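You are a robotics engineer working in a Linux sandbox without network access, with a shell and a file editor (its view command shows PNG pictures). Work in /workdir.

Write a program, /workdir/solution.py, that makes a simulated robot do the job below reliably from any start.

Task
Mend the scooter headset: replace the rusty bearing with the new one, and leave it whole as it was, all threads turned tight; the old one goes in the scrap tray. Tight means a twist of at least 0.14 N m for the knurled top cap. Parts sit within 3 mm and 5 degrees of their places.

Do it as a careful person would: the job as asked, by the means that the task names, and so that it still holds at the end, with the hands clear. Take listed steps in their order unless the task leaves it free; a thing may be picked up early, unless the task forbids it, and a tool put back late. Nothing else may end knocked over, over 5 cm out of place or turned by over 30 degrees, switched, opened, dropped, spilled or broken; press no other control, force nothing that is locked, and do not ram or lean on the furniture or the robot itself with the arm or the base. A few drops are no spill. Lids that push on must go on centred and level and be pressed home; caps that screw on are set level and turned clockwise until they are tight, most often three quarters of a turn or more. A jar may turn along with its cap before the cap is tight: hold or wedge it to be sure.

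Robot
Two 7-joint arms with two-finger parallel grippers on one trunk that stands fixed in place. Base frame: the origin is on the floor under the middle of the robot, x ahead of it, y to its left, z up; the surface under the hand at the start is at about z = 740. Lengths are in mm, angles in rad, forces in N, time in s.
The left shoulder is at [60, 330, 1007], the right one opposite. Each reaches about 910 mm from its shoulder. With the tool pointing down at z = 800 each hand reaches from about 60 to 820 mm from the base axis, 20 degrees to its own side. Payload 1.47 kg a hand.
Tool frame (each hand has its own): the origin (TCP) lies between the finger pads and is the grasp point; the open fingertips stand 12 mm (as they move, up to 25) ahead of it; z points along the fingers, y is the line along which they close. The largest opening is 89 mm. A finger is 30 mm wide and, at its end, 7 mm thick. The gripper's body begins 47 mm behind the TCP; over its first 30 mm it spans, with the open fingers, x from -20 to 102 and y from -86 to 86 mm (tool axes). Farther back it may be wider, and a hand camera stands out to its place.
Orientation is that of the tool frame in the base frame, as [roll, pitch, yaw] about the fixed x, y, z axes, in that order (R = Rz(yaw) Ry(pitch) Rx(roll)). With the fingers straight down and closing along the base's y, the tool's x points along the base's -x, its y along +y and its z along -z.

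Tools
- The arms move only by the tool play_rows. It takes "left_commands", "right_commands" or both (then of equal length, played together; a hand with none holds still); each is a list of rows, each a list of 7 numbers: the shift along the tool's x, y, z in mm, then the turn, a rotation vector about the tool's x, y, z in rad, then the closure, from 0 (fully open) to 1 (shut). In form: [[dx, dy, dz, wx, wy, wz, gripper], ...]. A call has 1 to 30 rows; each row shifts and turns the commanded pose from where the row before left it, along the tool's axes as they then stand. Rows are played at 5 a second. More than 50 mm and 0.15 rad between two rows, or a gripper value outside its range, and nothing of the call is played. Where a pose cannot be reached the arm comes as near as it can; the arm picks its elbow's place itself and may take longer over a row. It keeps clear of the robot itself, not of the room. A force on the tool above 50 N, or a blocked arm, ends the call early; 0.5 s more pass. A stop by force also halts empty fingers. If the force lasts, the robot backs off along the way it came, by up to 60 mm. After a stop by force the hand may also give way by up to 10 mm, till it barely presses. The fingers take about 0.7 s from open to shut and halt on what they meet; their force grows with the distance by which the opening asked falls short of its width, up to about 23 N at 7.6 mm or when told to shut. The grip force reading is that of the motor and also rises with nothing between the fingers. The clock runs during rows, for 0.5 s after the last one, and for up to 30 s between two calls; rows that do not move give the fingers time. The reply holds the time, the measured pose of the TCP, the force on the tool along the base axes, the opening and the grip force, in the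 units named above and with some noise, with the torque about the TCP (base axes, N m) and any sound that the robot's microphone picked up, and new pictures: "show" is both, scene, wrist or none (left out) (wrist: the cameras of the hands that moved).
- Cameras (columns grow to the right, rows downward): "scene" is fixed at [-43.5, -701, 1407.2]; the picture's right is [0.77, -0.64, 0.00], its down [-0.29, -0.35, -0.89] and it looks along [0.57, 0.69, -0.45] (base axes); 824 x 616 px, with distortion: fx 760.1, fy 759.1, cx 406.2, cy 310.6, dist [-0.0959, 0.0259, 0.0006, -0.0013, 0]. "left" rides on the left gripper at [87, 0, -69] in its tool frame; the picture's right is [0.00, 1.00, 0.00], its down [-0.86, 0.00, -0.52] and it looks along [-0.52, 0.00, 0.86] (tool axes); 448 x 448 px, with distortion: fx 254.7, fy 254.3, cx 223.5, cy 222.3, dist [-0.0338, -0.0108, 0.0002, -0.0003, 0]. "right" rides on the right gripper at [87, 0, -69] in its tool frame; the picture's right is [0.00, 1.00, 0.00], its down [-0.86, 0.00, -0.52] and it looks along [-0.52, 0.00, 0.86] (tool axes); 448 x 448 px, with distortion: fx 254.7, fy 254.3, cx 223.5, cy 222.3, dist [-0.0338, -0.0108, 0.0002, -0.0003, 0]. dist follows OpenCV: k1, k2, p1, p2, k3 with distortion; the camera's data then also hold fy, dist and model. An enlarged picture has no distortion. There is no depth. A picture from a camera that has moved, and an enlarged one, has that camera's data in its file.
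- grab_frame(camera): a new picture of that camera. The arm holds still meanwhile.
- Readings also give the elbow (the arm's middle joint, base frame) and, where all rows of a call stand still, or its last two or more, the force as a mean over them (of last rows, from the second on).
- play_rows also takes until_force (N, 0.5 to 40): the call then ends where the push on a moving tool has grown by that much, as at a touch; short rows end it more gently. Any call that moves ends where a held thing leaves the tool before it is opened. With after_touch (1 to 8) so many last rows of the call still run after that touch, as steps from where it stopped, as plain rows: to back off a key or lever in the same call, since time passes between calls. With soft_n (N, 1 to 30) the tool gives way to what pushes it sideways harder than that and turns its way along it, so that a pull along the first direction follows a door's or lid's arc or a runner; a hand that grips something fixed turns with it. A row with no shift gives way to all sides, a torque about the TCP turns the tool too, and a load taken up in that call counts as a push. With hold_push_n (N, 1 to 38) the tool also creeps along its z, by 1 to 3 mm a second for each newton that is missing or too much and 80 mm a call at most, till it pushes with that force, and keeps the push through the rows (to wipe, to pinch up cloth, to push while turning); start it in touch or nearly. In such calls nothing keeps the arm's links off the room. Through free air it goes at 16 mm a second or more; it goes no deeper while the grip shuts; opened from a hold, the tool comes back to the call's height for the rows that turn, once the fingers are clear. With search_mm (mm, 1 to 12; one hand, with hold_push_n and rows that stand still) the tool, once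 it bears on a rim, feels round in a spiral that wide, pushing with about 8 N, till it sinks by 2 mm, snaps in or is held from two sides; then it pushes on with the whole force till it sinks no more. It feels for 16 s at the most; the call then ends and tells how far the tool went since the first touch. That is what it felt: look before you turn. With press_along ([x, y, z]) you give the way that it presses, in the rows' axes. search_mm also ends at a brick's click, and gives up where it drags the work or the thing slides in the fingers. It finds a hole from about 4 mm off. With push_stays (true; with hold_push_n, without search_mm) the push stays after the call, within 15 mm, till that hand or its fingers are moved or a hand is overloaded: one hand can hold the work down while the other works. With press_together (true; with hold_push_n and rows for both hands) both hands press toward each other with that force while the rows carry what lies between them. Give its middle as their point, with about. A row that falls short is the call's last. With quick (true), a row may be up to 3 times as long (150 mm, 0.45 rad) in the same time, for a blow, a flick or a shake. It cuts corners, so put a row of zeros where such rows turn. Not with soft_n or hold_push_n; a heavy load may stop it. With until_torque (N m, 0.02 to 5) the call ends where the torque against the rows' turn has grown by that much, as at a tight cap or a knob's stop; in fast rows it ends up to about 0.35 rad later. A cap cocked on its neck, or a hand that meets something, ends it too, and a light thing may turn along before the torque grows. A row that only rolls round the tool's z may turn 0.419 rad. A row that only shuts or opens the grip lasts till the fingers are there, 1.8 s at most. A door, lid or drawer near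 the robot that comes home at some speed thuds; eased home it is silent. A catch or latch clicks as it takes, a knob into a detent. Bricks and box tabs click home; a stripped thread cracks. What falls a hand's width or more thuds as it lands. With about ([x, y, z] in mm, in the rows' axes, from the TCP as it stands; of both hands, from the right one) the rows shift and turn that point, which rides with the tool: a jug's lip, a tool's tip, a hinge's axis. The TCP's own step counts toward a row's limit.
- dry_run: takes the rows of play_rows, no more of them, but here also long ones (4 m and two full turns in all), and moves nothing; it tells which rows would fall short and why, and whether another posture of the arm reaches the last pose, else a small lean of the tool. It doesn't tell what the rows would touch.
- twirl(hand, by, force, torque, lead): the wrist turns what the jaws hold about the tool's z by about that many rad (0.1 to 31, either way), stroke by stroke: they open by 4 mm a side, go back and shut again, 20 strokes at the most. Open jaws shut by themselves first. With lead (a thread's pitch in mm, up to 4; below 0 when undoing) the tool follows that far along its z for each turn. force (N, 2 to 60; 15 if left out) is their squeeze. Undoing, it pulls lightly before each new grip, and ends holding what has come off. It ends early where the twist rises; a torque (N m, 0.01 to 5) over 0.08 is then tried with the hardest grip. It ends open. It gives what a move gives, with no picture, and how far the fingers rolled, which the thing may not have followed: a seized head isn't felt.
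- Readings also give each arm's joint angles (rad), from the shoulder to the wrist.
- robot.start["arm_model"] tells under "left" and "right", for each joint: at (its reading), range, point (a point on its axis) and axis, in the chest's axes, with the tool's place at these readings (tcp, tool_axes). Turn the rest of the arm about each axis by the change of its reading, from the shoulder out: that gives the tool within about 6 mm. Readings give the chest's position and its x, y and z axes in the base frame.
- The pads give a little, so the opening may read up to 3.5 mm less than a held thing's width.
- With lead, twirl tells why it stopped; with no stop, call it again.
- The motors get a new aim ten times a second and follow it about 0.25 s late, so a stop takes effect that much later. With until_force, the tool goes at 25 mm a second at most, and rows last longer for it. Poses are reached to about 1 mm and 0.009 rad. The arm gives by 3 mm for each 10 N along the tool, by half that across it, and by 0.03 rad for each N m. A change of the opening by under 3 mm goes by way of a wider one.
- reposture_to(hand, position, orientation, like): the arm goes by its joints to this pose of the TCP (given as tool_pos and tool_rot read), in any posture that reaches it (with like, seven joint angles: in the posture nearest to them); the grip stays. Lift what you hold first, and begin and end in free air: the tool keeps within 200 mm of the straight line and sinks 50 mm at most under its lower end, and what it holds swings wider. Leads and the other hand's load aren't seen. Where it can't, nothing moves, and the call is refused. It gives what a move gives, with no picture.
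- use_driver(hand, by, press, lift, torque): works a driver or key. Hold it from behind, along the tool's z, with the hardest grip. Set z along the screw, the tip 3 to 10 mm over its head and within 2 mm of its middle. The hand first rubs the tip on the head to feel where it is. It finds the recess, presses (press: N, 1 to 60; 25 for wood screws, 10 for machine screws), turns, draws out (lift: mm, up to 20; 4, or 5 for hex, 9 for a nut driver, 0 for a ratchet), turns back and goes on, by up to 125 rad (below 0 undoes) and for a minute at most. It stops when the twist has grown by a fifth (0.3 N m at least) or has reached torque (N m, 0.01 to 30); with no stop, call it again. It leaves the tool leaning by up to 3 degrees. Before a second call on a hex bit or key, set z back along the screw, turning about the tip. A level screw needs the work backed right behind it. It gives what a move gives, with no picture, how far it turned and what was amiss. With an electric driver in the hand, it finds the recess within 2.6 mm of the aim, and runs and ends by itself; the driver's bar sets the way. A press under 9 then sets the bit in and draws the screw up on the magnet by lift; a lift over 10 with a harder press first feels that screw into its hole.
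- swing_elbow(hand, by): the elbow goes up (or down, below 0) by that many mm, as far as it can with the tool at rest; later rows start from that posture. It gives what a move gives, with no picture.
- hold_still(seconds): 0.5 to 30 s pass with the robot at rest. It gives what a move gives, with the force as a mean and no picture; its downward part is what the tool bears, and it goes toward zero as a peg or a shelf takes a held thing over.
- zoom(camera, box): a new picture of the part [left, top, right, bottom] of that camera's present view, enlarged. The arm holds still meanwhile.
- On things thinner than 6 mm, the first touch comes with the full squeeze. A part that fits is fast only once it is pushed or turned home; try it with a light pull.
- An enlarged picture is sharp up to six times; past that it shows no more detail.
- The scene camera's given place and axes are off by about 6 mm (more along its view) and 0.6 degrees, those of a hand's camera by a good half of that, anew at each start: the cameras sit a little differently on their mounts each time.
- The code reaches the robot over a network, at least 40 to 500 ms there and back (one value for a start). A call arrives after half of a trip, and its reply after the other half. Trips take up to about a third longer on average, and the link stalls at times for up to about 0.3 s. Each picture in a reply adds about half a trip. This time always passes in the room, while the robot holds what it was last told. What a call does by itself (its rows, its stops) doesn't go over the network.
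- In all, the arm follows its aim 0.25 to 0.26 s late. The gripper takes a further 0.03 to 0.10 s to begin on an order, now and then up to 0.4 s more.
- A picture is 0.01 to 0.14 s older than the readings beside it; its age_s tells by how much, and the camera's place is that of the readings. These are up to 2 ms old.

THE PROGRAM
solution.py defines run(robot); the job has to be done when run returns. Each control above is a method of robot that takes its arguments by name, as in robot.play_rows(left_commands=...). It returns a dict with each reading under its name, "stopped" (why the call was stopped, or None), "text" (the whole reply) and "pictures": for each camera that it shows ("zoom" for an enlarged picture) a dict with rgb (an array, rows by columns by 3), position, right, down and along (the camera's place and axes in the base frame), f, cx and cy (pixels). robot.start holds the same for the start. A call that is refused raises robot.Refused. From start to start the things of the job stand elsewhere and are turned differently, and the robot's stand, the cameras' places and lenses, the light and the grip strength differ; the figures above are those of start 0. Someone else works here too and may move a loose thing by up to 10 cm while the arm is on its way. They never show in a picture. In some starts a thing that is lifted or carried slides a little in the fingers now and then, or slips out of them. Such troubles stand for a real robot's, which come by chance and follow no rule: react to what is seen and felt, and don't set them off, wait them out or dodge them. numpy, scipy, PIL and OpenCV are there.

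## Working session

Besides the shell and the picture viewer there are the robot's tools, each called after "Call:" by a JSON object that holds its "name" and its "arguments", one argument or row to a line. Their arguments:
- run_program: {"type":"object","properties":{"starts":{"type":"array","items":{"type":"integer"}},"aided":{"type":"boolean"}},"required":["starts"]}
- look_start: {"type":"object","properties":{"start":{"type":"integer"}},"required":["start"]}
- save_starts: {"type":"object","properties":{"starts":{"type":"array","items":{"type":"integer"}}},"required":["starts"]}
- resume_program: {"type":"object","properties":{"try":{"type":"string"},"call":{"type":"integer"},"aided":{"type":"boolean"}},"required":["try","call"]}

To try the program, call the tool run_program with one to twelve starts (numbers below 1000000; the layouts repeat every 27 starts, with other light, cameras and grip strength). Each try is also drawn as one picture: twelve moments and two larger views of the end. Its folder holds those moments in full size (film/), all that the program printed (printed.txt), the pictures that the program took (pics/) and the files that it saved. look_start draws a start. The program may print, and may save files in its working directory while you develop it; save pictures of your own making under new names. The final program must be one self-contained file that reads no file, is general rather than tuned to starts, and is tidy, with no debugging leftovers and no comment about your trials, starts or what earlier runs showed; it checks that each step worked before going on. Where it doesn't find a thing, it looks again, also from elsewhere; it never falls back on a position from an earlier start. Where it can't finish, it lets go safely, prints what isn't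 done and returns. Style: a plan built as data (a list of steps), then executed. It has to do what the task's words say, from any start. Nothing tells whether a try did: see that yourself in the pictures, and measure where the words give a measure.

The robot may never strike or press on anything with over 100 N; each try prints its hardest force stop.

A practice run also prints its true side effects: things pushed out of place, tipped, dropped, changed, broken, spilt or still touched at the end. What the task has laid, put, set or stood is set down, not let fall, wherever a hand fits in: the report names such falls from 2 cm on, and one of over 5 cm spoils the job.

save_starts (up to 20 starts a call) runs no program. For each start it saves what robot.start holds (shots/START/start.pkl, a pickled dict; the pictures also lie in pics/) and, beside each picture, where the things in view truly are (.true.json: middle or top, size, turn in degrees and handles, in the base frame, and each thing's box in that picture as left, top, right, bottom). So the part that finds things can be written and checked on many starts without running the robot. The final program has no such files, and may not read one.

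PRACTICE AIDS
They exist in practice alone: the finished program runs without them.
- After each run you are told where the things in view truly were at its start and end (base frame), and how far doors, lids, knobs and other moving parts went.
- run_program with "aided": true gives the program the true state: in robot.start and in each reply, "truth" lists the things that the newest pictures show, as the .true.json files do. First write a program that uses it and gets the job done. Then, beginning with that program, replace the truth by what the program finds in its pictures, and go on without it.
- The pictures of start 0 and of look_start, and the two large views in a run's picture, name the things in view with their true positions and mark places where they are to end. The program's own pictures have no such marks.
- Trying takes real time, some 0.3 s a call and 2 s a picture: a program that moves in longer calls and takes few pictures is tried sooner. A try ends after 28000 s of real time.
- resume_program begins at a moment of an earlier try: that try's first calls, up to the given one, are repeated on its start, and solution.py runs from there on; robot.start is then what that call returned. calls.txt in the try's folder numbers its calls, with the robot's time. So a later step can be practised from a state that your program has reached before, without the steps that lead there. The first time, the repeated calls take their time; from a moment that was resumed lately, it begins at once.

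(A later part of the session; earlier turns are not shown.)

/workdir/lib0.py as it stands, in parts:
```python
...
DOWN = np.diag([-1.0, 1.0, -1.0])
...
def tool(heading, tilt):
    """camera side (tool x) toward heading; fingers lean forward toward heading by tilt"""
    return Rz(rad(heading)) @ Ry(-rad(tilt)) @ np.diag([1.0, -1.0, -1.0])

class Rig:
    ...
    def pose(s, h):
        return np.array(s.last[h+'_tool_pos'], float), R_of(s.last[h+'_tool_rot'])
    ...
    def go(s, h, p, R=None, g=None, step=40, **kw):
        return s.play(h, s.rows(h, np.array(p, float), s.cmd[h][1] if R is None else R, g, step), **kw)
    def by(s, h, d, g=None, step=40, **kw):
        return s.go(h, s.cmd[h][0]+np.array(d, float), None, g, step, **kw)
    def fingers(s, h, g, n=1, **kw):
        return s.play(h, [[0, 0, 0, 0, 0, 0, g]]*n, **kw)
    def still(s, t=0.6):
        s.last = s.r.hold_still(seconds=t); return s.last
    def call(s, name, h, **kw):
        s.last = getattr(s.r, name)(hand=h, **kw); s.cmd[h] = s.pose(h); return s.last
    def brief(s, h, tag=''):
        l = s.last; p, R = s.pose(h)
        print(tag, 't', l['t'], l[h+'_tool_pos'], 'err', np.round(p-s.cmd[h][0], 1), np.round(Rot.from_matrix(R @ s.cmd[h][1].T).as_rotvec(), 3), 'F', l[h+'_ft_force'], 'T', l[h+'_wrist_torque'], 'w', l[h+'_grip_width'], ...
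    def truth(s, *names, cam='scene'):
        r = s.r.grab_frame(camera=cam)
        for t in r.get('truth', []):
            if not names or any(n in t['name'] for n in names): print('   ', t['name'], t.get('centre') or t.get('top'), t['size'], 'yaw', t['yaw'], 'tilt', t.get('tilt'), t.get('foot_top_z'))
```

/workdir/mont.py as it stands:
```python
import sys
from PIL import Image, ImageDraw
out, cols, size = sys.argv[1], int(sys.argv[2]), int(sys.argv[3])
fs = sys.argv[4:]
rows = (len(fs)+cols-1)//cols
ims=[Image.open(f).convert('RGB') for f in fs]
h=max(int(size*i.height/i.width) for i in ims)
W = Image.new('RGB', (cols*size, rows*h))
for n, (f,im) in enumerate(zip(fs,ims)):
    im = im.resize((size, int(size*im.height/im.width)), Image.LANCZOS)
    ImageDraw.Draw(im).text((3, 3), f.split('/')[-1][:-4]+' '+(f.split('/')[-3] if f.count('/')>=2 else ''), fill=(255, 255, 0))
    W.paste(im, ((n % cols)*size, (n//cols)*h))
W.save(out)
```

```bash
cd /workdir; R=runs/004_start0; head -32 $R/printed.txt | cut -c1-230; ls $R/pics/*.png; tail -12 $R/calls.txt
```

```text
<class 'list'> [{'name': 'new bearing', 'centre': [311.0, 166.0, 766.0], 'size': [42.0, 42.0, 9.0], 'yaw': -90.0, 'tilt': 0, 'foot_top_z': [762.0, 771.0]}, {'name': 'black dust cover', 'centre': [471.0, 16.0, 993.0], 'size': [48.0
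 t 3.6 [320.4, -200.8, 1102.0] err [ 0.4 -0.8  2. ] [0.002 0.    0.   ] F [1.3, -1.0, 0.2] T [0.03, 0.02, 0.02] w 88.7 gf 0.1
 t 5.2 [320.5, -200.7, 1102.0] err [ 0.5 -0.7  2. ] [0.001 0.    0.   ] F [-0.3, 0.6, 0.4] T [-0.01, 0.02, 0.04] w 88.7 gf 0.0
 t 6.7 [320.5, -200.7, 1102.0] err [ 0.5 -0.7  2. ] [0.001 0.    0.   ] F [0.2, 0.8, -0.6] T [-0.02, 0.0, 0.01] w 88.7 gf 0.1
 t 9.2 [319.7, -200.9, 801.7] err [-0.3 -0.9  1.7] [-0.002  0.003 -0.   ] F [-0.1, 0.1, -0.3] T [-0.01, 0.01, 0.0] w 88.7 gf 0.0
 t 10.7 [319.9, -200.6, 801.2] err [-0.1 -0.6  1.2] [-0.001 -0.     0.   ] F [0.2, -0.4, 0.4] T [0.03, -0.04, 0.01] w 88.7 gf 0.2
STOP stopped in row 9 (right hand): the force on the tool changed by as much as was asked; the commanded pose now lies on the row's line, as far along as the tool got
touch t 13.4 [320.0, -199.8, 764.1] err [0. 0. 0.] [0. 0. 0.] F [0.5, 0.6, 1.9] T [0.04, 0.01, -0.06] w 88.7 gf 0.1
 t 14.9 [319.5, -200.6, 764.1] err [-0.5 -0.8  0. ] [0. 0. 0.] F [-0.1, 0.1, 0.8] T [0.02, -0.01, 0.0] w 88.7 gf 0.0
 t 16.4 [319.8, -200.1, 800.5] err [-0.2 -0.1  0.5] [-0.001 -0.002  0.   ] F [0.3, 0.6, -0.6] T [-0.01, -0.01, 0.0] w 44.7 gf 0.0
 t 17.9 [319.7, -200.1, 800.5] err [-0.3 -0.1  0.5] [-0.001 -0.002  0.   ] F [-0.1, 0.6, 0.4] T [0.05, -0.02, 0.0] w 44.7 gf 0.0
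STOP stopped in row 7 (right hand): the force on the tool changed by as much as was asked; the commanded pose now lies on the row's line, as far along as the tool got
touch t 20.3 [320.3, -199.8, 775.7] err [0. 0. 0.] [0. 0. 0.] F [0.1, -0.5, 1.6] T [0.01, 0.02, -0.02] w 44.7 gf 0.1
 t 21.7 [320.3, -199.8, 775.7] err [0. 0. 0.] [0. 0. 0.] F [-0.7, -0.5, 0.1] T [0.02, 0.01, 0.01] w 44.7 gf 0.1
 t 23.4 [320.7, -200.6, 799.6] err [ 0.7 -0.6 -0.4] [ 0.002 -0.002  0.   ] F [-0.9, 0.6, -0.1] T [0.01, 0.05, 0.01] w 0.0 gf 19.2
 t 24.9 [320.6, -200.7, 799.5] err [ 0.6 -0.7 -0.5] [ 0.002 -0.002  0.   ] F [-0.4, -0.6, -0.4] T [-0.02, 0.0, 0.0] w 0.0 gf 18.9
STOP stopped in row 7 (right hand): the force on the tool changed by as much as was asked; the commanded pose now lies on the row's line, as far along as the tool got
touch t 27.2 [319.8, -200.2, 776.5] err [0. 0. 0.] [0. 0. 0.] F [0.3, -0.8, 1.7] T [-0.02, 0.02, 0.01] w 0.0 gf 17.0
 t 28.8 [320.1, -200.2, 776.6] err [0.3 0.  0.1] [ 0.002 -0.002  0.   ] F [0.1, -0.2, 0.1] T [0.02, -0.01, 0.0] w 0.0 gf 19.3
 t 31.5 [319.7, -200.1, 1130.6] err [-0.3 -0.1  0.6] [-0.002 -0.002 -0.002] F [-0.2, -0.6, -0.2] T [0.0, 0.03, 0.0] w 62.6 gf 0.0
 t 33.8 [471.1, 14.9, 1131.8] err [ 0.1 -1.1  1.8] [-0.004  0.    -0.002] F [0.0, -0.2, 0.0] T [-0.01, -0.02, 0.02] w 62.6 gf 0.1
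 t 35.5 [470.8, 14.2, 1130.8] err [-0.2 -1.8  0.8] [-0.004  0.    -0.001] F [0.5, -0.2, 0.1] T [0.01, 0.0, 0.03] w 62.6 gf 0.1
 t 37.4 [470.7, 15.4, 1086.4] err [-0.3 -0.6  0.4] [-0.004  0.    -0.001] F [-0.1, 0.1, -0.4] T [0.0, -0.01, 0.02] w 62.6 gf 0.0
 t 38.8 [470.7, 15.4, 1086.5] err [-0.3 -0.6  0.5] [-0.004  0.    -0.001] F [1.0, 0.5, 0.5] T [-0.01, -0.05, -0.02] w 62.6 gf 0.0
grip t 40.7 [470.0, 16.4, 1086.9] err [-1.   0.4  0.9] [-0.001 -0.002 -0.001] F [0.0, 3.0, 0.1] T [-0.03, -0.02, -0.03] w 38.1 gf 22.9
t: 82.4
left_tool_pos: [342.2, 190.2, 1258.2]
left_tool_rot: [3.141, 0.0, -3.142]
left_ft_force: [1.0, 0.3, -0.6]
left_mean force: [-0.26, -0.13, -0.21]
left_wrist_torque: [0.01, -0.01, 0.03]
left_grip_width: 88.9
runs/004_start0/pics/000_left.png
runs/004_start0/pics/000_right.png
runs/004_start0/pics/000_scene.png
runs/004_start0/pics/001_zoom.png
runs/004_start0/pics/002_zoom.png
runs/004_start0/pics/003_zoom.png
runs/004_start0/pics/031_right.png
runs/004_start0/pics/031_scene.png
runs/004_start0/pics/032_zoom.png
runs/004_start0/pics/035_right.png
runs/004_start0/pics/038_right.png
runs/004_start0/pics/041_right.png
20 33.8 s play_rows
21 35.5 s hold_still
22 37.4 s play_rows
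23 38.8 s hold_still
24 40.7 s play_rows
25 41.5 s zoom
26 82.4 s twirl
27 82.8 s grab_frame
28 116.5 s twirl
29 117.0 s grab_frame
30 151.0 s twirl
31 151.5 s grab_frame
```

```bash
cd /workdir; P=runs/004_start0/pics; python3 mont.py view/a.png 2 700 $P/001_zoom.png $P/002_zoom.png $P/032_zoom.png $P/003_zoom.png
```

```text
(no output)
```

View /workdir/view/a.png

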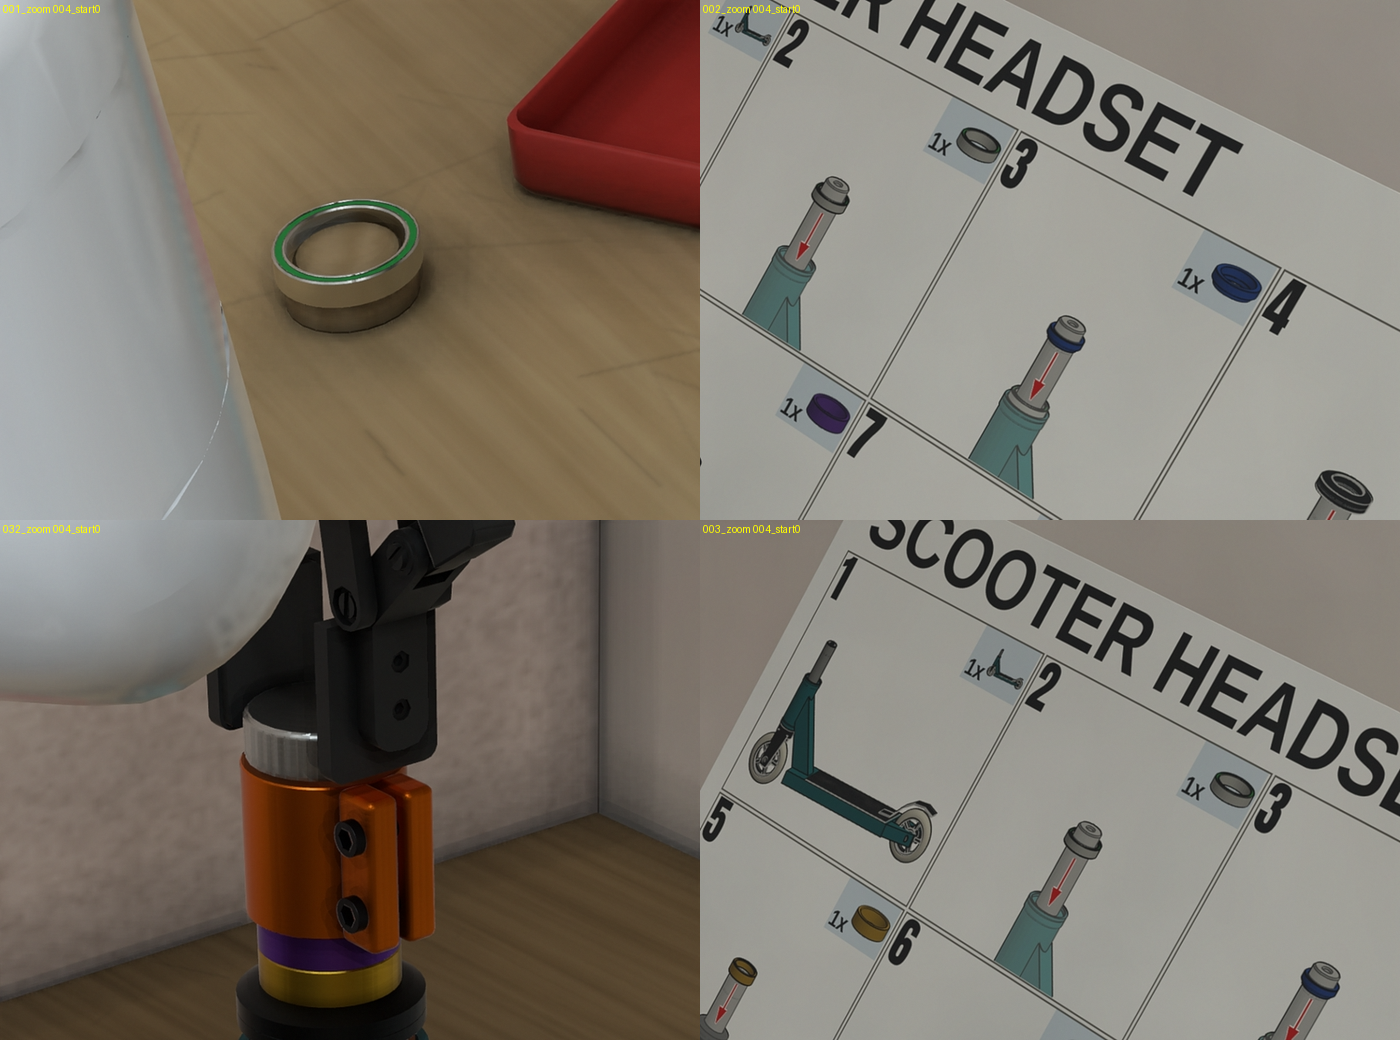

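```bash
cd /workdir; cat lib0.py > solution.py; cat >> solution.py <<'E'

def extra(r):
    return [l for l in r['text'].split('\n') if not l.startswith(('left_', 'right_', 'chest', 't:'))], r['stopped']
def run(robot):
    g = Rig(robot); h = 'right'
    g.grip[h] = 0.37
    g.go(h, [470.6, 16.2, 1088], DOWN)
    for i in range(8):
        r = g.call('twirl', h, by=-6.28, lead=-1.0); print(extra(r)); g.brief(h)
        g.truth('cap', cam='right')
        if r[h+'_grip_width'] < 40: break
    robot.zoom(camera='scene', box=[290, 190, 428, 293])
E
```

```text
(no output)
```

Call:
{"name": "resume_program", "arguments": {
  "try": "runs/004_start0",
  "call": 30,
  "aided": true
}}

```text
start 0: the program ran to its end; ended at 185 s after 4 calls; force stops 0; side effects: top cap is still touched; picture: runs/005_start0/film.png
truly, at the start (base frame, mm): new bearing middle [311.0, 166.0, 766.0], turned -90.0 degrees; black dust cover middle [471.0, 16.0, 993.0], turned -90.0 degrees; gold headset spacer middle [471.0, 16.0, 1004.0], turned -90.0 degrees; purple headset spacer middle [471.0, 16.0, 1013.0], turned -90.0 degrees; orange bar clamp middle [471.0, 11.0, 1038.0], turned -90.0 degrees; knurled top cap middle [471.0, 16.0, 1059.0], turned -90.0 degrees; rusty bearing middle [471.0, 16.0, 981.0], turned -90.0 degrees; scrap tray top [450.0, 174.0, 756.0], turned -149.0 degrees; teal scooter middle [471.0, -194.0, 906.0], turned -90.0 degrees
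truly, at the end (base frame, mm): new bearing middle [311.0, 166.0, 766.0], turned -90.0 degrees; black dust cover middle [470.0, 16.0, 993.0], turned -90.0 degrees; gold headset spacer middle [470.0, 16.0, 1003.0], turned -90.0 degrees; purple headset spacer middle [470.0, 16.0, 1013.0], turned -90.0 degrees; orange bar clamp middle [470.0, 11.0, 1038.0], turned -90.0 degrees; knurled top cap middle [469.0, 17.0, 1068.0], turned -88.0 degrees; rusty bearing middle [470.0, 16.0, 981.0], turned -90.0 degrees; scrap tray top [450.0, 174.0, 756.0], turned -149.0 degrees; teal scooter middle [471.0, -194.0, 906.0], turned -90.0 degrees; repair board middle [396.0, -64.0, 787.0], turned -90.0 degrees; scrap tray middle [450.0, 174.0, 764.0], turned 31.0 degrees; headset leaflet middle [769.0, -130.0, 873.0], turned -102.0 degrees
(['fingers rolled: -6.283', 'strokes: 3', 'stopped: it has come off its thread and is still held'], 'it has come off its thread and is still held')
 t 183.6 [469.2, 16.8, 1094.2] err [0. 0. 0.] [0. 0. 0.] F [-0.4, -0.9, -0.4] T [0.01, 0.01, 0.0] w 38.0 gf 22.9
    knurled top cap [469.0, 16.0, 1068.0] [38.0, 38.0, 26.0] yaw -88.0 tilt 0 [1055.0, 1081.0]
```

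```bash
cd /workdir; cat runs/005_start0/calls.txt | tail -6; cat >> lib0.py <<'E'
    def zoom_at(s, cam, p, mm, pic=None):
        if cam == 'scene':
            c = s.scene
            W, H = 824, 616
        else:
            c = s.r.grab_frame(camera=cam)['pictures'][cam] if pic is None else pic
            W, H = 448, 448
        d = np.array(p, float)-c['position']; z = d @ c['along']
        x, y = d @ c['right']/z, d @ c['down']/z
        r2 = x*x+y*y; k = 1+c['dist'][0]*r2+c['dist'][1]*r2*r2
        u, v = c['cx']+c['f']*x*k, c['cy']+c['f']*y*k
        hh = max(H/12, c['f']*mm/z/2); hw = hh*W/H
        u = min(max(u, hw), W-hw); v = min(max(v, hh), H-hh)
        return s.r.zoom(camera=cam, box=[int(u-hw), int(v-hh), int(u+hw), int(v+hh)])
    def camp(s, h):
        p, R = s.pose(h)
        return dict(position=p+R @ [87, 0, -69], right=R @ [0, 1, 0], down=R @ [-0.8557, 0, -0.5175], along=R @ [-0.5175, 0, 0.8557], f=254.7, cx=223.5, cy=222.3, dist=[-0.0338, -0.0108])
    def zh(s, h, p, mm): return s.zoom_at(h, p, mm, s.camp(h))
    def zs(s, p, mm=100):
        if not hasattr(s, 'scene'): s.scene = s.r.grab_frame(camera='scene')['pictures']['scene']
        return s.zoom_at('scene', p, mm)
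def extra(r):
    return [l for l in r['text'].split('\n') if not l.startswith(('left_', 'right_', 'chest', 't:'))], r['stopped']
E
cat lib0.py > solution.py; cat >> solution.py <<'E'

def run(robot):
    g = Rig(robot); h = 'right'
    g.by(h, [0, 0, 30], step=10); g.brief(h)
    g.zs([471, 16, 1070])
    g.zh(h, [471, 16, 1080], 90)
    g.go(h, [471, -100, 1130], DOWN)
    g.go(h, [350, -150, 1130], DOWN)
    g.go(h, [350, -150, 810], DOWN)
    g.zs([350, -150, 780])
    g.go(h, [350, -150, 770], step=5, until_force=2); g.brief(h)
    g.truth('cap', cam='right')
    g.fingers(h, 0.3, 3); g.brief(h)
    g.by(h, [0, 0, 50]); g.still(2)
    g.truth('cap', cam='right')
    g.zs([350, -150, 780])
    g.zh(h, [350, -150, 770], 90)
    g.go(h, [350, -150, 1130], DOWN)
    g.go(h, [471+87, 16, 1130], DOWN)
    g.zh(h, [471, 16, 1057], 80)
E
```

```text
29 117.0 s grab_frame
30 151.0 s twirl
31 152.2 s play_rows
32 183.6 s twirl
33 183.9 s grab_frame
34 184.5 s zoom
```

Call:
{"name": "resume_program", "arguments": {
  "try": "runs/005_start0",
  "call": 32,
  "aided": true
}}

```text
start 0: the program ran to its end; ended at 210 s after 19 calls; force stops 0; side effects: none; picture: runs/006_start0/film.png
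truly, at the start (base frame, mm): new bearing middle [311.0, 166.0, 766.0], turned -90.0 degrees; black dust cover middle [471.0, 16.0, 993.0], turned -90.0 degrees; gold headset spacer middle [471.0, 16.0, 1004.0], turned -90.0 degrees; purple headset spacer middle [471.0, 16.0, 1013.0], turned -90.0 degrees; orange bar clamp middle [471.0, 11.0, 1038.0], turned -90.0 degrees; knurled top cap middle [471.0, 16.0, 1059.0], turned -90.0 degrees; rusty bearing middle [471.0, 16.0, 981.0], turned -90.0 degrees; scrap tray top [450.0, 174.0, 756.0], turned -149.0 degrees; teal scooter middle [471.0, -194.0, 906.0], turned -90.0 degrees
truly, at the end (base frame, mm): new bearing middle [311.0, 166.0, 766.0], turned -90.0 degrees; black dust cover middle [471.0, 16.0, 993.0], turned -90.0 degrees; gold headset spacer middle [471.0, 16.0, 1003.0], turned -90.0 degrees; purple headset spacer middle [471.0, 16.0, 1013.0], turned -90.0 degrees; orange bar clamp middle [471.0, 11.0, 1038.0], turned -90.0 degrees; knurled top cap middle [351.0, -151.0, 765.0], turned -87.0 degrees; rusty bearing middle [471.0, 16.0, 981.0], turned -90.0 degrees; scrap tray top [450.0, 174.0, 756.0], turned -149.0 degrees; teal scooter middle [471.0, -194.0, 906.0], turned -90.0 degrees; headset leaflet middle [769.0, -130.0, 873.0], turned -102.0 degrees; scrap tray middle [450.0, 174.0, 764.0], turned 31.0 degrees; repair board middle [396.0, -64.0, 787.0], turned -90.0 degrees
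 t 185.0 [469.5, 16.6, 1124.7] err [ 0.5 -0.2  0.7] [0. 0. 0.] F [0.0, -1.0, -0.7] T [0.02, 0.04, 0.0] w 38.0 gf 22.7
STOP stopped in row 6 (right hand): the force on the tool changed by as much as was asked; the commanded pose now lies on the row's line, as far along as the tool got
 t 195.3 [351.0, -151.0, 791.1] err [0. 0. 0.] [0. 0. 0.] F [0.1, 0.1, 1.5] T [0.01, -0.03, 0.0] w 38.0 gf 23.2
    knurled top cap [351.0, -151.0, 765.0] [38.0, 38.0, 26.0] yaw -87.0 tilt 1 [752.0, 778.0]
 t 197.7 [351.0, -151.0, 791.1] err [0. 0. 0.] [0. 0. 0.] F [0.7, -0.1, 0.2] T [0.0, 0.03, 0.02] w 62.7 gf 0.1
    knurled top cap [351.0, -151.0, 765.0] [38.0, 38.0, 26.0] yaw -87.0 tilt 0 [752.0, 778.0]
```

```bash
cd /workdir; P=runs/006_start0/pics; ls $P/*zoom.png | tail -8; python3 mont.py view/a.png 3 560 $(ls $P/*zoom.png | tail -6)
```

```text
runs/006_start0/pics/048_zoom.png
runs/006_start0/pics/049_zoom.png
runs/006_start0/pics/053_zoom.png
runs/006_start0/pics/061_zoom.png
runs/006_start0/pics/062_zoom.png
runs/006_start0/pics/066_zoom.png
```

View /workdir/view/a.png

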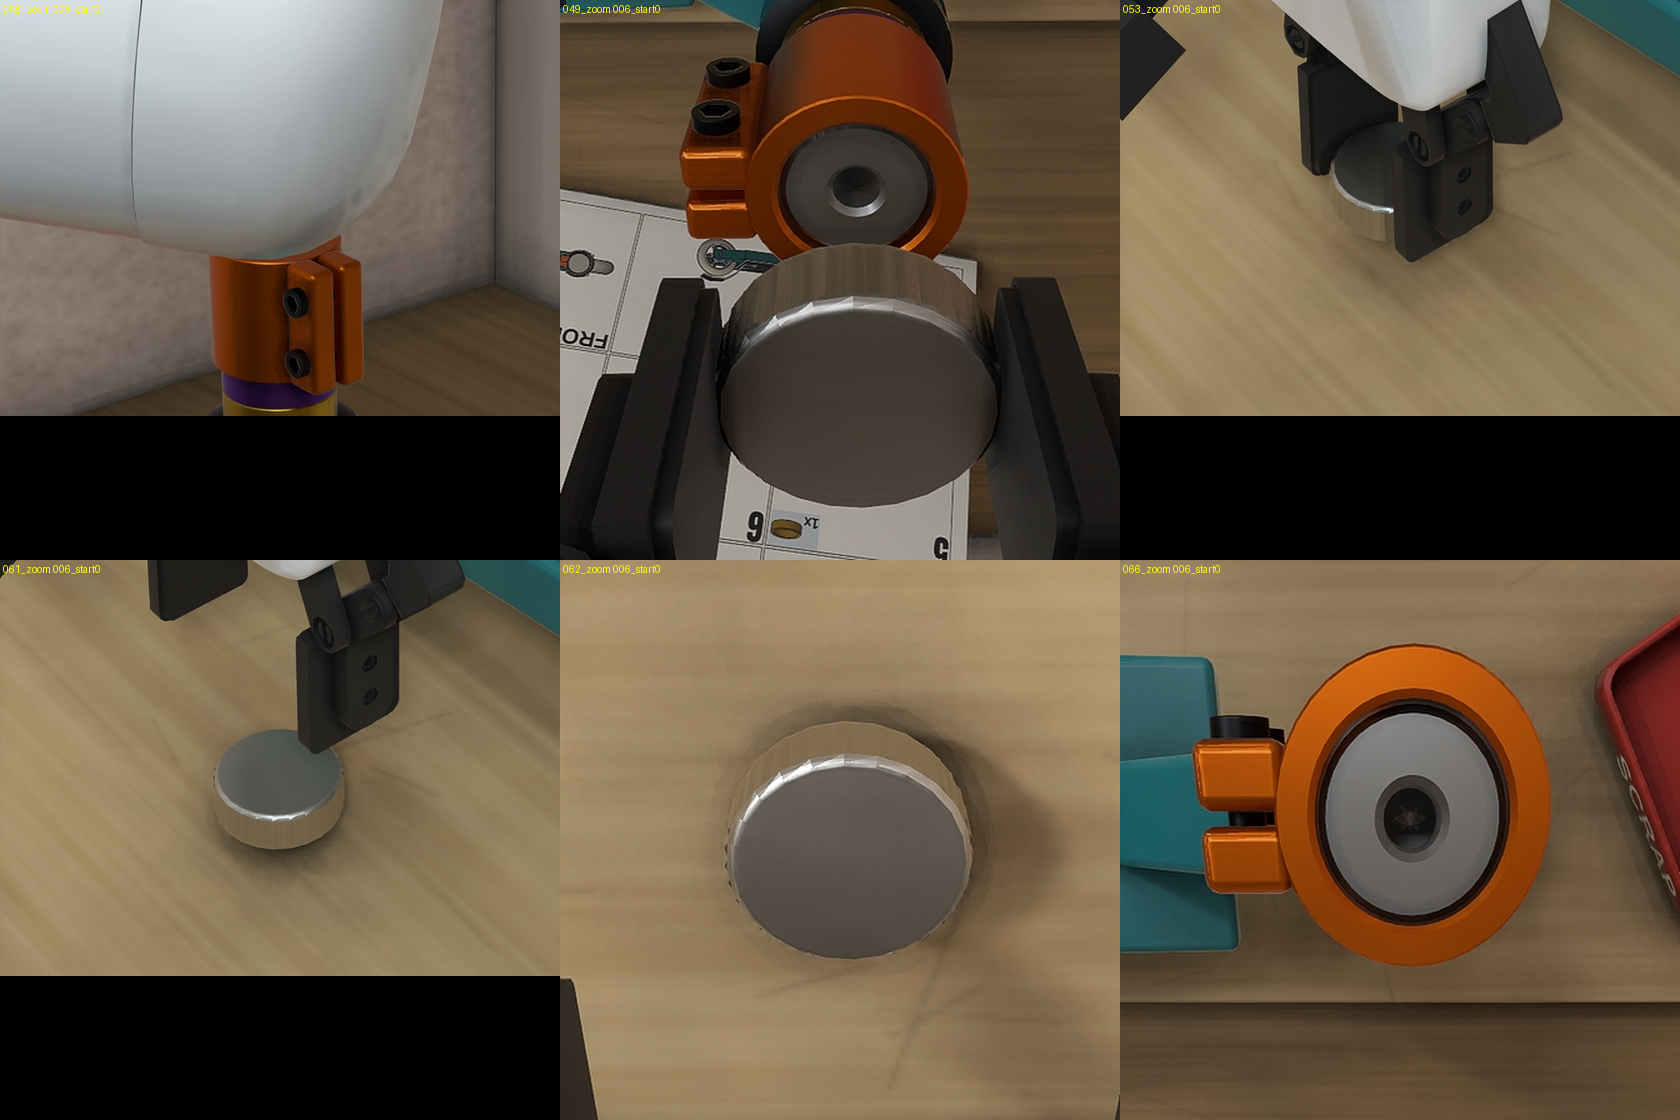

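```bash
cd /workdir; tail -3 runs/006_start0/calls.txt; cat >> lib0.py <<'E'
def tip(w): return 12.1+math.sqrt(55**2-(35.465-(88.9-w)/2)**2)-42.039
def clos(w): return float(np.clip(1-w/89.0, 0, 1))
def tcp_for(c, R, w): return np.array(c, float)-R @ np.array([-15, 0, tip(w)])
def corner(p, R, w): return p+R @ np.array([-15, 0, tip(w)])
def reach(g, h, p, R=None, n=2, **kw):
    """go and trim"""
    R = g.cmd[h][1] if R is None else R
    g.go(h, p, R, **kw)
    for i in range(n):
        e = np.array(p)-g.pose(h)[0]
        if np.linalg.norm(e) < 0.35: break
        g.by(h, e*0.9)
E
cat lib0.py > solution.py; cat >> solution.py <<'E'

def run(robot):
    g = Rig(robot); h = 'right'
    g.grip[h] = 0.3
    X, Y = 470.6, 16.0
    g.go(h, [500, -60, 1150], DOWN)
    g.go(h, [500, -60, 1150], tool(90, 0)); g.brief(h); print(g.last['right_joint angles'])
    R = tool(90, 45)
    g.go(h, tcp_for([X, Y, 1100], R, 40), R); g.brief(h); print(g.last['right_joint angles'])
    parts = [('clamp', 40, 1018, 1035), ('purple', 36, 1008.5, 1010.5), ('gold', 36, 998.7, 1000.7), ('cover', 48, 988, 988)]
    y = -210
    for name, w, foot, zc in parts:
        reach(g, h, tcp_for([X, Y, 1075], R, w), R, g=clos(w+18)); g.zh(h, [X, Y, 1040], 70)
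        reach(g, h, tcp_for([X, Y, zc], R, w), R, step=20); g.brief(h, name)
        g.fingers(h, 1.0, 2); g.brief(h, 'grip')
        g.zs([X, Y, 1020])
        g.by(h, [0, 0, 10], step=5); g.brief(h, 'up')
        g.by(h, [0, 0, 1065-foot-10], step=10); g.brief(h, 'up')
        g.zh(h, corner(*g.pose(h), w), 70)
        g.truth(name, cam='right')
        g.go(h, tcp_for([300, y, 1090], R, w), R); g.brief(h, 'over'); print(g.last['right_joint angles'])
        g.go(h, tcp_for([300, y, 752+zc-foot+12], R, w), R); g.brief(h, 'low'); print(g.last['right_joint angles'])
        g.by(h, [0, 0, -20], step=4, until_force=2); g.brief(h, 'down'); print('corner', corner(*g.pose(h), w))
        g.fingers(h, clos(w+18), 2)
        g.by(h, [0, 0, 60]); g.zh(h, [300, y, 760], 70); g.truth(name, cam='right')
        g.go(h, tcp_for([300, y, 1090], R, w), R)
        y -= 60
    reach(g, h, tcp_for([X, Y, 1075], R, w), R, g=clos(60)); g.zh(h, [X, Y, 1040], 70)
    g.go(h, tcp_for([X-100, Y-100, 1075], R, w), R); g.zs([X, Y, 1020]); g.zh(h, [X, Y, 1020], 120)
    g.truth(cam='scene')
E
```

```text
49 206.4 s play_rows
50 209.5 s play_rows
51 209.9 s zoom
```

Call:
{"name": "resume_program", "arguments": {
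  "try": "runs/006_start0",
  "call": 50,
  "aided": true
}}

```text
start 0: the program crashed; ended at 218 s after 3 calls; force stops 0; side effects: none; picture: runs/007_start0/film.png
truly, at the start (base frame, mm): new bearing middle [311.0, 166.0, 766.0], turned -90.0 degrees; black dust cover middle [471.0, 16.0, 993.0], turned -90.0 degrees; gold headset spacer middle [471.0, 16.0, 1004.0], turned -90.0 degrees; purple headset spacer middle [471.0, 16.0, 1013.0], turned -90.0 degrees; orange bar clamp middle [471.0, 11.0, 1038.0], turned -90.0 degrees; knurled top cap middle [471.0, 16.0, 1059.0], turned -90.0 degrees; rusty bearing middle [471.0, 16.0, 981.0], turned -90.0 degrees; scrap tray top [450.0, 174.0, 756.0], turned -149.0 degrees; teal scooter middle [471.0, -194.0, 906.0], turned -90.0 degrees
truly, at the end (base frame, mm): new bearing middle [311.0, 166.0, 766.0], turned -90.0 degrees; black dust cover middle [471.0, 16.0, 993.0], turned -90.0 degrees; gold headset spacer middle [471.0, 16.0, 1003.0], turned -90.0 degrees; purple headset spacer middle [471.0, 16.0, 1013.0], turned -90.0 degrees; orange bar clamp middle [471.0, 11.0, 1038.0], turned -90.0 degrees; knurled top cap middle [351.0, -151.0, 765.0], turned -87.0 degrees; rusty bearing middle [471.0, 16.0, 981.0], turned -90.0 degrees; scrap tray top [450.0, 174.0, 756.0], turned -149.0 degrees; teal scooter middle [471.0, -194.0, 906.0], turned -90.0 degrees; repair board middle [396.0, -64.0, 787.0], turned -90.0 degrees; scrap tray middle [450.0, 174.0, 764.0], turned 31.0 degrees; headset leaflet middle [769.0, -130.0, 873.0], turned -102.0 degrees
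 t 215.5 [500.9, -58.7, 1150.8] err [0.9 1.3 0.8] [-0.002  0.002  0.003] F [0.8, -0.2, -0.5] T [0.0, 0.01, 0.03] w 62.6 gf 0.1
[0.309, 0.209, 0.297, 1.26, -0.061, 1.682, -0.983]
 t 218.0 [472.2, 11.2, 1128.2] err [1.6 1.5 0.7] [-0.003 -0.006  0.001] F [0.3, -0.1, 0.3] T [-0.03, 0.0, 0.02] w 62.6 gf 0.0
[0.199, -0.108, 0.229, 1.92, 0.829, 1.1, -1.449]
Traceback (most recent call last):
  File "solution.py", line 108, in run
    reach(g, h, tcp_for([X, Y, 1075], R, w), R, g=clos(w+18)); g.zh(h, [X, Y, 1040], 70)
    ~~~~~^^^^^^^^^^^^^^^^^^^^^^^^^^^^^^^^^^^^^^^^^^^^^^^^^^^^
TypeError: reach() got multiple values for argument 'g'
```

```bash
cd /workdir; python3 - <<'E'
for f in ('lib0.py','solution.py'):
    s=open(f).read()
    s=s.replace('''def reach(g, h, p, R=None, n=2, **kw):
    """go and trim"""
    R = g.cmd[h][1] if R is None else R
    g.go(h, p, R, **kw)
    for i in range(n):
        e = np.array(p)-g.pose(h)[0]
        if np.linalg.norm(e) < 0.35: break
        g.by(h, e*0.9)''','''def reach(rig, h, p, R=None, n=2, **kw):
    """go and trim"""
    R = rig.cmd[h][1] if R is None else R
    rig.go(h, p, R, **kw)
    for i in range(n):
        e = np.array(p)-rig.pose(h)[0]
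        if np.linalg.norm(e) < 0.35: break
        rig.by(h, e*0.9)''')
    open(f,'w').write(s)
E
grep -n "def reach" solution.py
```

```text
88:def reach(rig, h, p, R=None, n=2, **kw):
```

Call:
{"name": "resume_program", "arguments": {
  "try": "runs/006_start0",
  "call": 50,
  "aided": true
}}

```text
start 0: the program ran to its end; ended at 351 s after 96 calls; force stops 0; side effects: none; picture: runs/008_start0/film.png
truly, at the start (base frame, mm): new bearing middle [311.0, 166.0, 766.0], turned -90.0 degrees; black dust cover middle [471.0, 16.0, 993.0], turned -90.0 degrees; gold headset spacer middle [471.0, 16.0, 1004.0], turned -90.0 degrees; purple headset spacer middle [471.0, 16.0, 1013.0], turned -90.0 degrees; orange bar clamp middle [471.0, 11.0, 1038.0], turned -90.0 degrees; knurled top cap middle [471.0, 16.0, 1059.0], turned -90.0 degrees; rusty bearing middle [471.0, 16.0, 981.0], turned -90.0 degrees; scrap tray top [450.0, 174.0, 756.0], turned -149.0 degrees; teal scooter middle [471.0, -194.0, 906.0], turned -90.0 degrees
truly, at the end (base frame, mm): new bearing middle [311.0, 166.0, 766.0], turned -90.0 degrees; blue centring ring middle [471.0, 16.0, 987.0], turned -90.0 degrees; black dust cover middle [299.0, -390.0, 757.0], turned -90.0 degrees; gold headset spacer middle [302.0, -330.0, 757.0], turned -90.0 degrees; purple headset spacer middle [298.0, -269.0, 757.0], turned -90.0 degrees; orange bar clamp middle [303.0, -215.0, 772.0], turned -90.0 degrees; knurled top cap middle [351.0, -151.0, 765.0], turned -87.0 degrees; rusty bearing middle [471.0, 16.0, 981.0], turned -90.0 degrees; scrap tray top [450.0, 174.0, 756.0], turned -149.0 degrees; teal scooter middle [471.0, -194.0, 906.0], turned -90.0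 degrees; repair board middle [396.0, -64.0, 787.0], turned -90.0 degrees; scrap tray middle [450.0, 174.0, 764.0], turned 31.0 degrees
  1.2 -0.9] [-0.     0.003  0.003] F [0.0, 0.1, -1.1] T [0.04, 0.03, 0.01] w 66.5 gf 0.1
grip t 319.9 [470.6, 11.1, 1014.3] err [-0.2  1.  -0.6] [-0.     0.001  0.001] F [-0.1, 0.2, -1.0] T [-0.02, -0.01, -0.01] w 47.9 gf 22.1
up t 322.0 [469.9, 11.0, 1024.0] err [-0.9  0.9 -0.9] [-0.     0.     0.001] F [0.2, 0.1, -1.0] T [-0.03, -0.01, -0.01] w 47.9 gf 22.8
up t 324.4 [469.6, 10.8, 1092.5] err [-1.2  0.7  0.6] [-0.     0.001  0.001] F [0.1, 0.2, 0.6] T [-0.01, 0.01, 0.0] w 47.9 gf 22.9
    black dust cover [470.0, 16.0, 1071.0] [48.0, 48.0, 11.0] yaw -90.0 tilt 1 [1065.0, 1077.0]
over t 328.8 [299.9, -394.6, 1117.3] err [-0.1  1.   0.4] [0.002 0.001 0.001] F [-0.2, -0.2, 0.2] T [0.02, -0.01, 0.01] w 47.9 gf 22.4
[-0.017, -0.569, -0.597, 2.168, 0.387, 1.843, -2.014]
low t 331.6 [298.9, -394.9, 791.2] err [-1.1  0.7  0.3] [-0.     0.001  0.001] F [0.1, 0.0, -0.6] T [0.02, 0.02, 0.0] w 47.9 gf 22.9
[0.08, 0.101, -0.801, 2.639, 0.689, 1.148, -2.836]
STOP stopped in row 5 (right hand): the force on the tool changed by as much as was asked; the commanded pose now lies on the row's line, as far along as the tool got
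down t 333.6 [299.4, -395.2, 779.1] err [0. 0. 0.] [0. 0. 0.] F [-0.9, -0.6, 0.8] T [-0.02, 0.0, -0.05] w 47.9 gf 22.8
corner [ 299.38523979 -389.573803    752.24766323]
    black dust cover [299.0, -390.0, 757.0] [48.0, 48.0, 11.0] yaw -90.0 tilt 0 [752.0, 763.0]
    new bearing [311.0, 166.0, 766.0] [42.0, 42.0, 9.0] yaw -90.0 tilt 0 [762.0, 771.0]
    blue centring ring [471.0, 16.0, 987.0] [38.0, 37.0, 9.0] yaw -90.0 tilt 0 [983.0, 992.0]
    black dust cover [299.0, -390.0, 757.0] [48.0, 48.0, 11.0] yaw -90.0 tilt 0 [752.0, 763.0]
    gold headset spacer [302.0, -330.0, 757.0] [36.0, 35.0, 10.0] yaw -90.0 tilt 0 [752.0, 762.0]
    purple headset spacer [298.0, -269.0, 757.0] [36.0, 35.0, 10.0] yaw -90.0 tilt 0 [752.0, 762.0]
    orange bar clamp [303.0, -215.0, 772.0] [53.0, 40.0, 40.0] yaw -90.0 tilt 0 [752.0, 792.0]
    knurled top cap [351.0, -151.0, 765.0] [38.0, 38.0, 26.0] yaw -87.0 tilt 0 [752.0, 778.0]
    rusty bearing [471.0, 16.0, 981.0] [42.0, 42.0, 9.0] yaw -90.0 tilt 0 [977.0, 986.0]
    scrap tray [450.0, 174.0, 756.0] [120.0, 90.0] yaw -149.0 tilt None None
    teal scooter [471.0, -194.0, 906.0] [535.0, 100.0, 301.0] yaw -90.0 tilt 0 [755.0, 1057.0]
    repair board [396.0, -64.0, 787.0] [860.0, 320.0, 94.0] yaw -90.0 tilt 0 [740.0, 834.0]
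    scrap tray [450.0, 174.0, 764.0] [130.0, 100.0, 25.0] yaw 31.0 tilt 0 [752.0, 777.0]
```

```bash
cd /workdir; R=runs/008_start0; grep -v '^\[' $R/printed.txt | head -34 | cut -c1-175 | sed 's/stopped in row.*//'; tail -5 $R/calls.txt; P=$R/pics; ls $P/*zoom.png | tail -19 | tr '\n' ' '; python3 mont.py view/a.png 5 380 $(ls $P/*zoom.png | tail -19)
```

```text
 t 215.5 [500.9, -58.7, 1150.8] err [0.9 1.3 0.8] [-0.002  0.002  0.003] F [0.8, -0.2, -0.5] T [0.0, 0.01, 0.03] w 62.6 gf 0.1
 t 218.0 [472.2, 11.2, 1128.2] err [1.6 1.5 0.7] [-0.003 -0.006  0.001] F [0.3, -0.1, 0.3] T [-0.03, 0.0, 0.02] w 62.6 gf 0.0
clamp t 225.9 [471.0, 9.1, 1062.6] err [ 2.1  0.6 -0.1] [-0.005 -0.005 -0.   ] F [-0.9, -0.2, -0.4] T [-0.01, 0.01, 0.03] w 57.4 gf 0.1
grip t 227.6 [471.0, 9.3, 1062.8] err [2.1 0.8 0.1] [-0.005 -0.005 -0.   ] F [-0.1, 0.3, -0.4] T [0.0, -0.01, -0.03] w 40.0 gf 22.4
up t 230.1 [470.9, 9.3, 1072.6] err [ 2.   0.8 -0.1] [-0.005 -0.005 -0.   ] F [-1.1, -1.1, -1.4] T [-0.03, -0.01, 0.02] w 40.0 gf 22.9
up t 231.8 [470.6, 10.0, 1110.2] err [1.7 1.5 0.5] [-0.005 -0.005  0.003] F [0.7, -0.4, -0.1] T [-0.04, 0.0, -0.01] w 40.0 gf 23.5
    orange bar clamp [470.0, 11.0, 1086.0] [53.0, 40.0, 40.0] yaw -90.0 tilt 0 [1066.0, 1106.0]
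over t 235.5 [300.9, -214.4, 1118.5] err [0.9 1.9 1. ] [-0.003 -0.005  0.001] F [-0.1, 0.6, -0.4] T [-0.03, 0.03, 0.0] w 40.0 gf 22.8
low t 238.1 [303.1, -217.5, 809.6] err [ 3.1 -1.2  1.1] [-0.001 -0.004 -0.006] F [-0.1, 0.7, -1.0] T [-0.01, 0.01, -0.02] w 40.0 gf 23.0
STOP 
down t 240.0 [302.8, -216.4, 795.9] err [0. 0. 0.] [0. 0. 0.] F [-0.7, -1.6, 0.5] T [-0.02, 0.04, 0.03] w 40.0 gf 23.4
corner [ 302.93264436 -210.11246864  768.35196397]
    orange bar clamp [303.0, -215.0, 772.0] [53.0, 40.0, 40.0] yaw -90.0 tilt 0 [752.0, 792.0]
purple t 257.3 [470.0, 9.0, 1038.4] err [-1.2  0.5 -1.4] [-0.    -0.001 -0.001] F [-0.8, 0.7, -0.6] T [0.0, 0.02, 0.01] w 53.8 gf 0.2
grip t 258.9 [470.1, 9.1, 1038.4] err [-1.1  0.6 -1.4] [-0.     0.     0.001] F [-1.1, 0.6, -0.7] T [0.01, -0.01, -0.04] w 35.3 gf 22.6
up t 260.8 [470.1, 9.3, 1048.7] err [-1.1  0.8 -1.1] [-0.    -0.001  0.   ] F [0.5, 0.5, 0.0] T [-0.05, -0.01, -0.01] w 35.3 gf 23.2
up t 262.6 [471.3, 9.7, 1096.1] err [ 0.1  1.2 -0.2] [-0.     0.     0.001] F [0.4, 0.2, 0.1] T [0.0, -0.03, 0.02] w 35.3 gf 22.6
    purple headset spacer [471.0, 17.0, 1071.0] [36.0, 35.0, 10.0] yaw -90.0 tilt 0 [1066.0, 1076.0]
over t 266.6 [298.7, -277.2, 1116.6] err [-1.3 -0.6 -1.2] [-0.    -0.001 -0.001] F [-1.0, 0.2, -0.6] T [0.0, -0.03, -0.02] w 35.3 gf 23.0
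low t 269.2 [298.0, -276.4, 790.6] err [-2.   0.2 -3.2] [-0.     0.     0.001] F [0.2, -0.2, 0.1] T [0.0, 0.01, 0.02] w 35.3 gf 22.5
STOP 
down t 271.0 [298.6, -276.5, 781.2] err [0. 0. 0.] [0. 0. 0.] F [0.7, 0.3, 1.7] T [0.03, -0.03, -0.02] w 35.3 gf 23.0
corner [ 298.63738919 -269.92286438  753.3959777 ]
    purple headset spacer [298.0, -269.0, 757.0] [36.0, 35.0, 10.0] yaw -90.0 tilt 0 [752.0, 762.0]
gold t 286.9 [469.6, 9.6, 1028.4] err [-0.5  1.2  0.7] [-0.     0.003  0.003] F [0.3, 0.2, -0.7] T [0.05, 0.0, 0.0] w 54.3 gf 0.1
grip t 288.6 [469.8, 9.6, 1028.6] err [-0.3  1.2  0.9] [-0.     0.001  0.001] F [-0.5, 0.2, -0.2] T [-0.01, 0.01, 0.02] w 35.3 gf 23.0
up t 290.5 [470.6, 9.2, 1038.8] err [0.5 0.8 1.1] [-0.     0.001  0.001] F [0.5, 0.0, 0.2] T [0.01, -0.04, 0.04] w 35.3 gf 21.9
up t 292.6 [471.0, 8.7, 1095.1] err [0.9 0.3 1.1] [-0.     0.003  0.001] F [-0.2, -0.2, 0.8] T [0.01, 0.0, -0.01] w 35.3 gf 22.2
    gold headset spacer [471.0, 16.0, 1071.0] [36.0, 35.0, 10.0] yaw -90.0 tilt 0 [1066.0, 1076.0]
over t 296.6 [301.9, -334.7, 1119.3] err [1.9 1.9 1.5] [0.002 0.001 0.   ] F [0.2, 0.8, 0.0] T [-0.02, 0.03, -0.02] w 35.3 gf 22.6
low t 299.5 [302.9, -338.2, 795.2] err [ 2.9 -1.6  1.4] [-0.     0.001  0.001] F [-0.5, -1.3, -1.0] T [0.0, -0.01, -0.02] w 35.3 gf 22.9
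STOP 
down t 301.5 [302.0, -336.9, 781.5] err [0. 0. 0.] [0. 0. 0.] F [1.2, 0.2, 1.5] T [0.03, 0.01, 0.01] w 35.3 gf 22.3
corner [ 301.95993164 -330.32288015  753.6959777 ]
142 346.1 s zoom
143 348.7 s play_rows
144 349.2 s zoom
145 349.8 s zoom
146 350.3 s grab_frame
runs/008_start0/pics/075_zoom.png runs/008_start0/pics/081_zoom.png runs/008_start0/pics/084_zoom.png runs/008_start0/pics/092_zoom.png runs/008_start0/pics/098_zoom.png runs/008_start0/pics/104_zoom.png runs/008_start0/pics/107_zoom.png runs/008_start0/pics/115_zoom.png runs/008_start0/pics/121_zoom.png runs/008_start0/pics/127_zoom.png runs/008_start0/pics/130_zoom.png runs/008_start0/pics/138_zoom.png runs/008_start0/pics/144_zoom.png runs/008_start0/pics/150_zoom.png runs/008_start0/pics/153_zoom.png runs/008_start0/pics/161_zoom.png runs/008_start0/pics/167_zoom.png runs/008_start0/pics/169_zoom.png runs/008_start0/pics/170_zoom.png 
```

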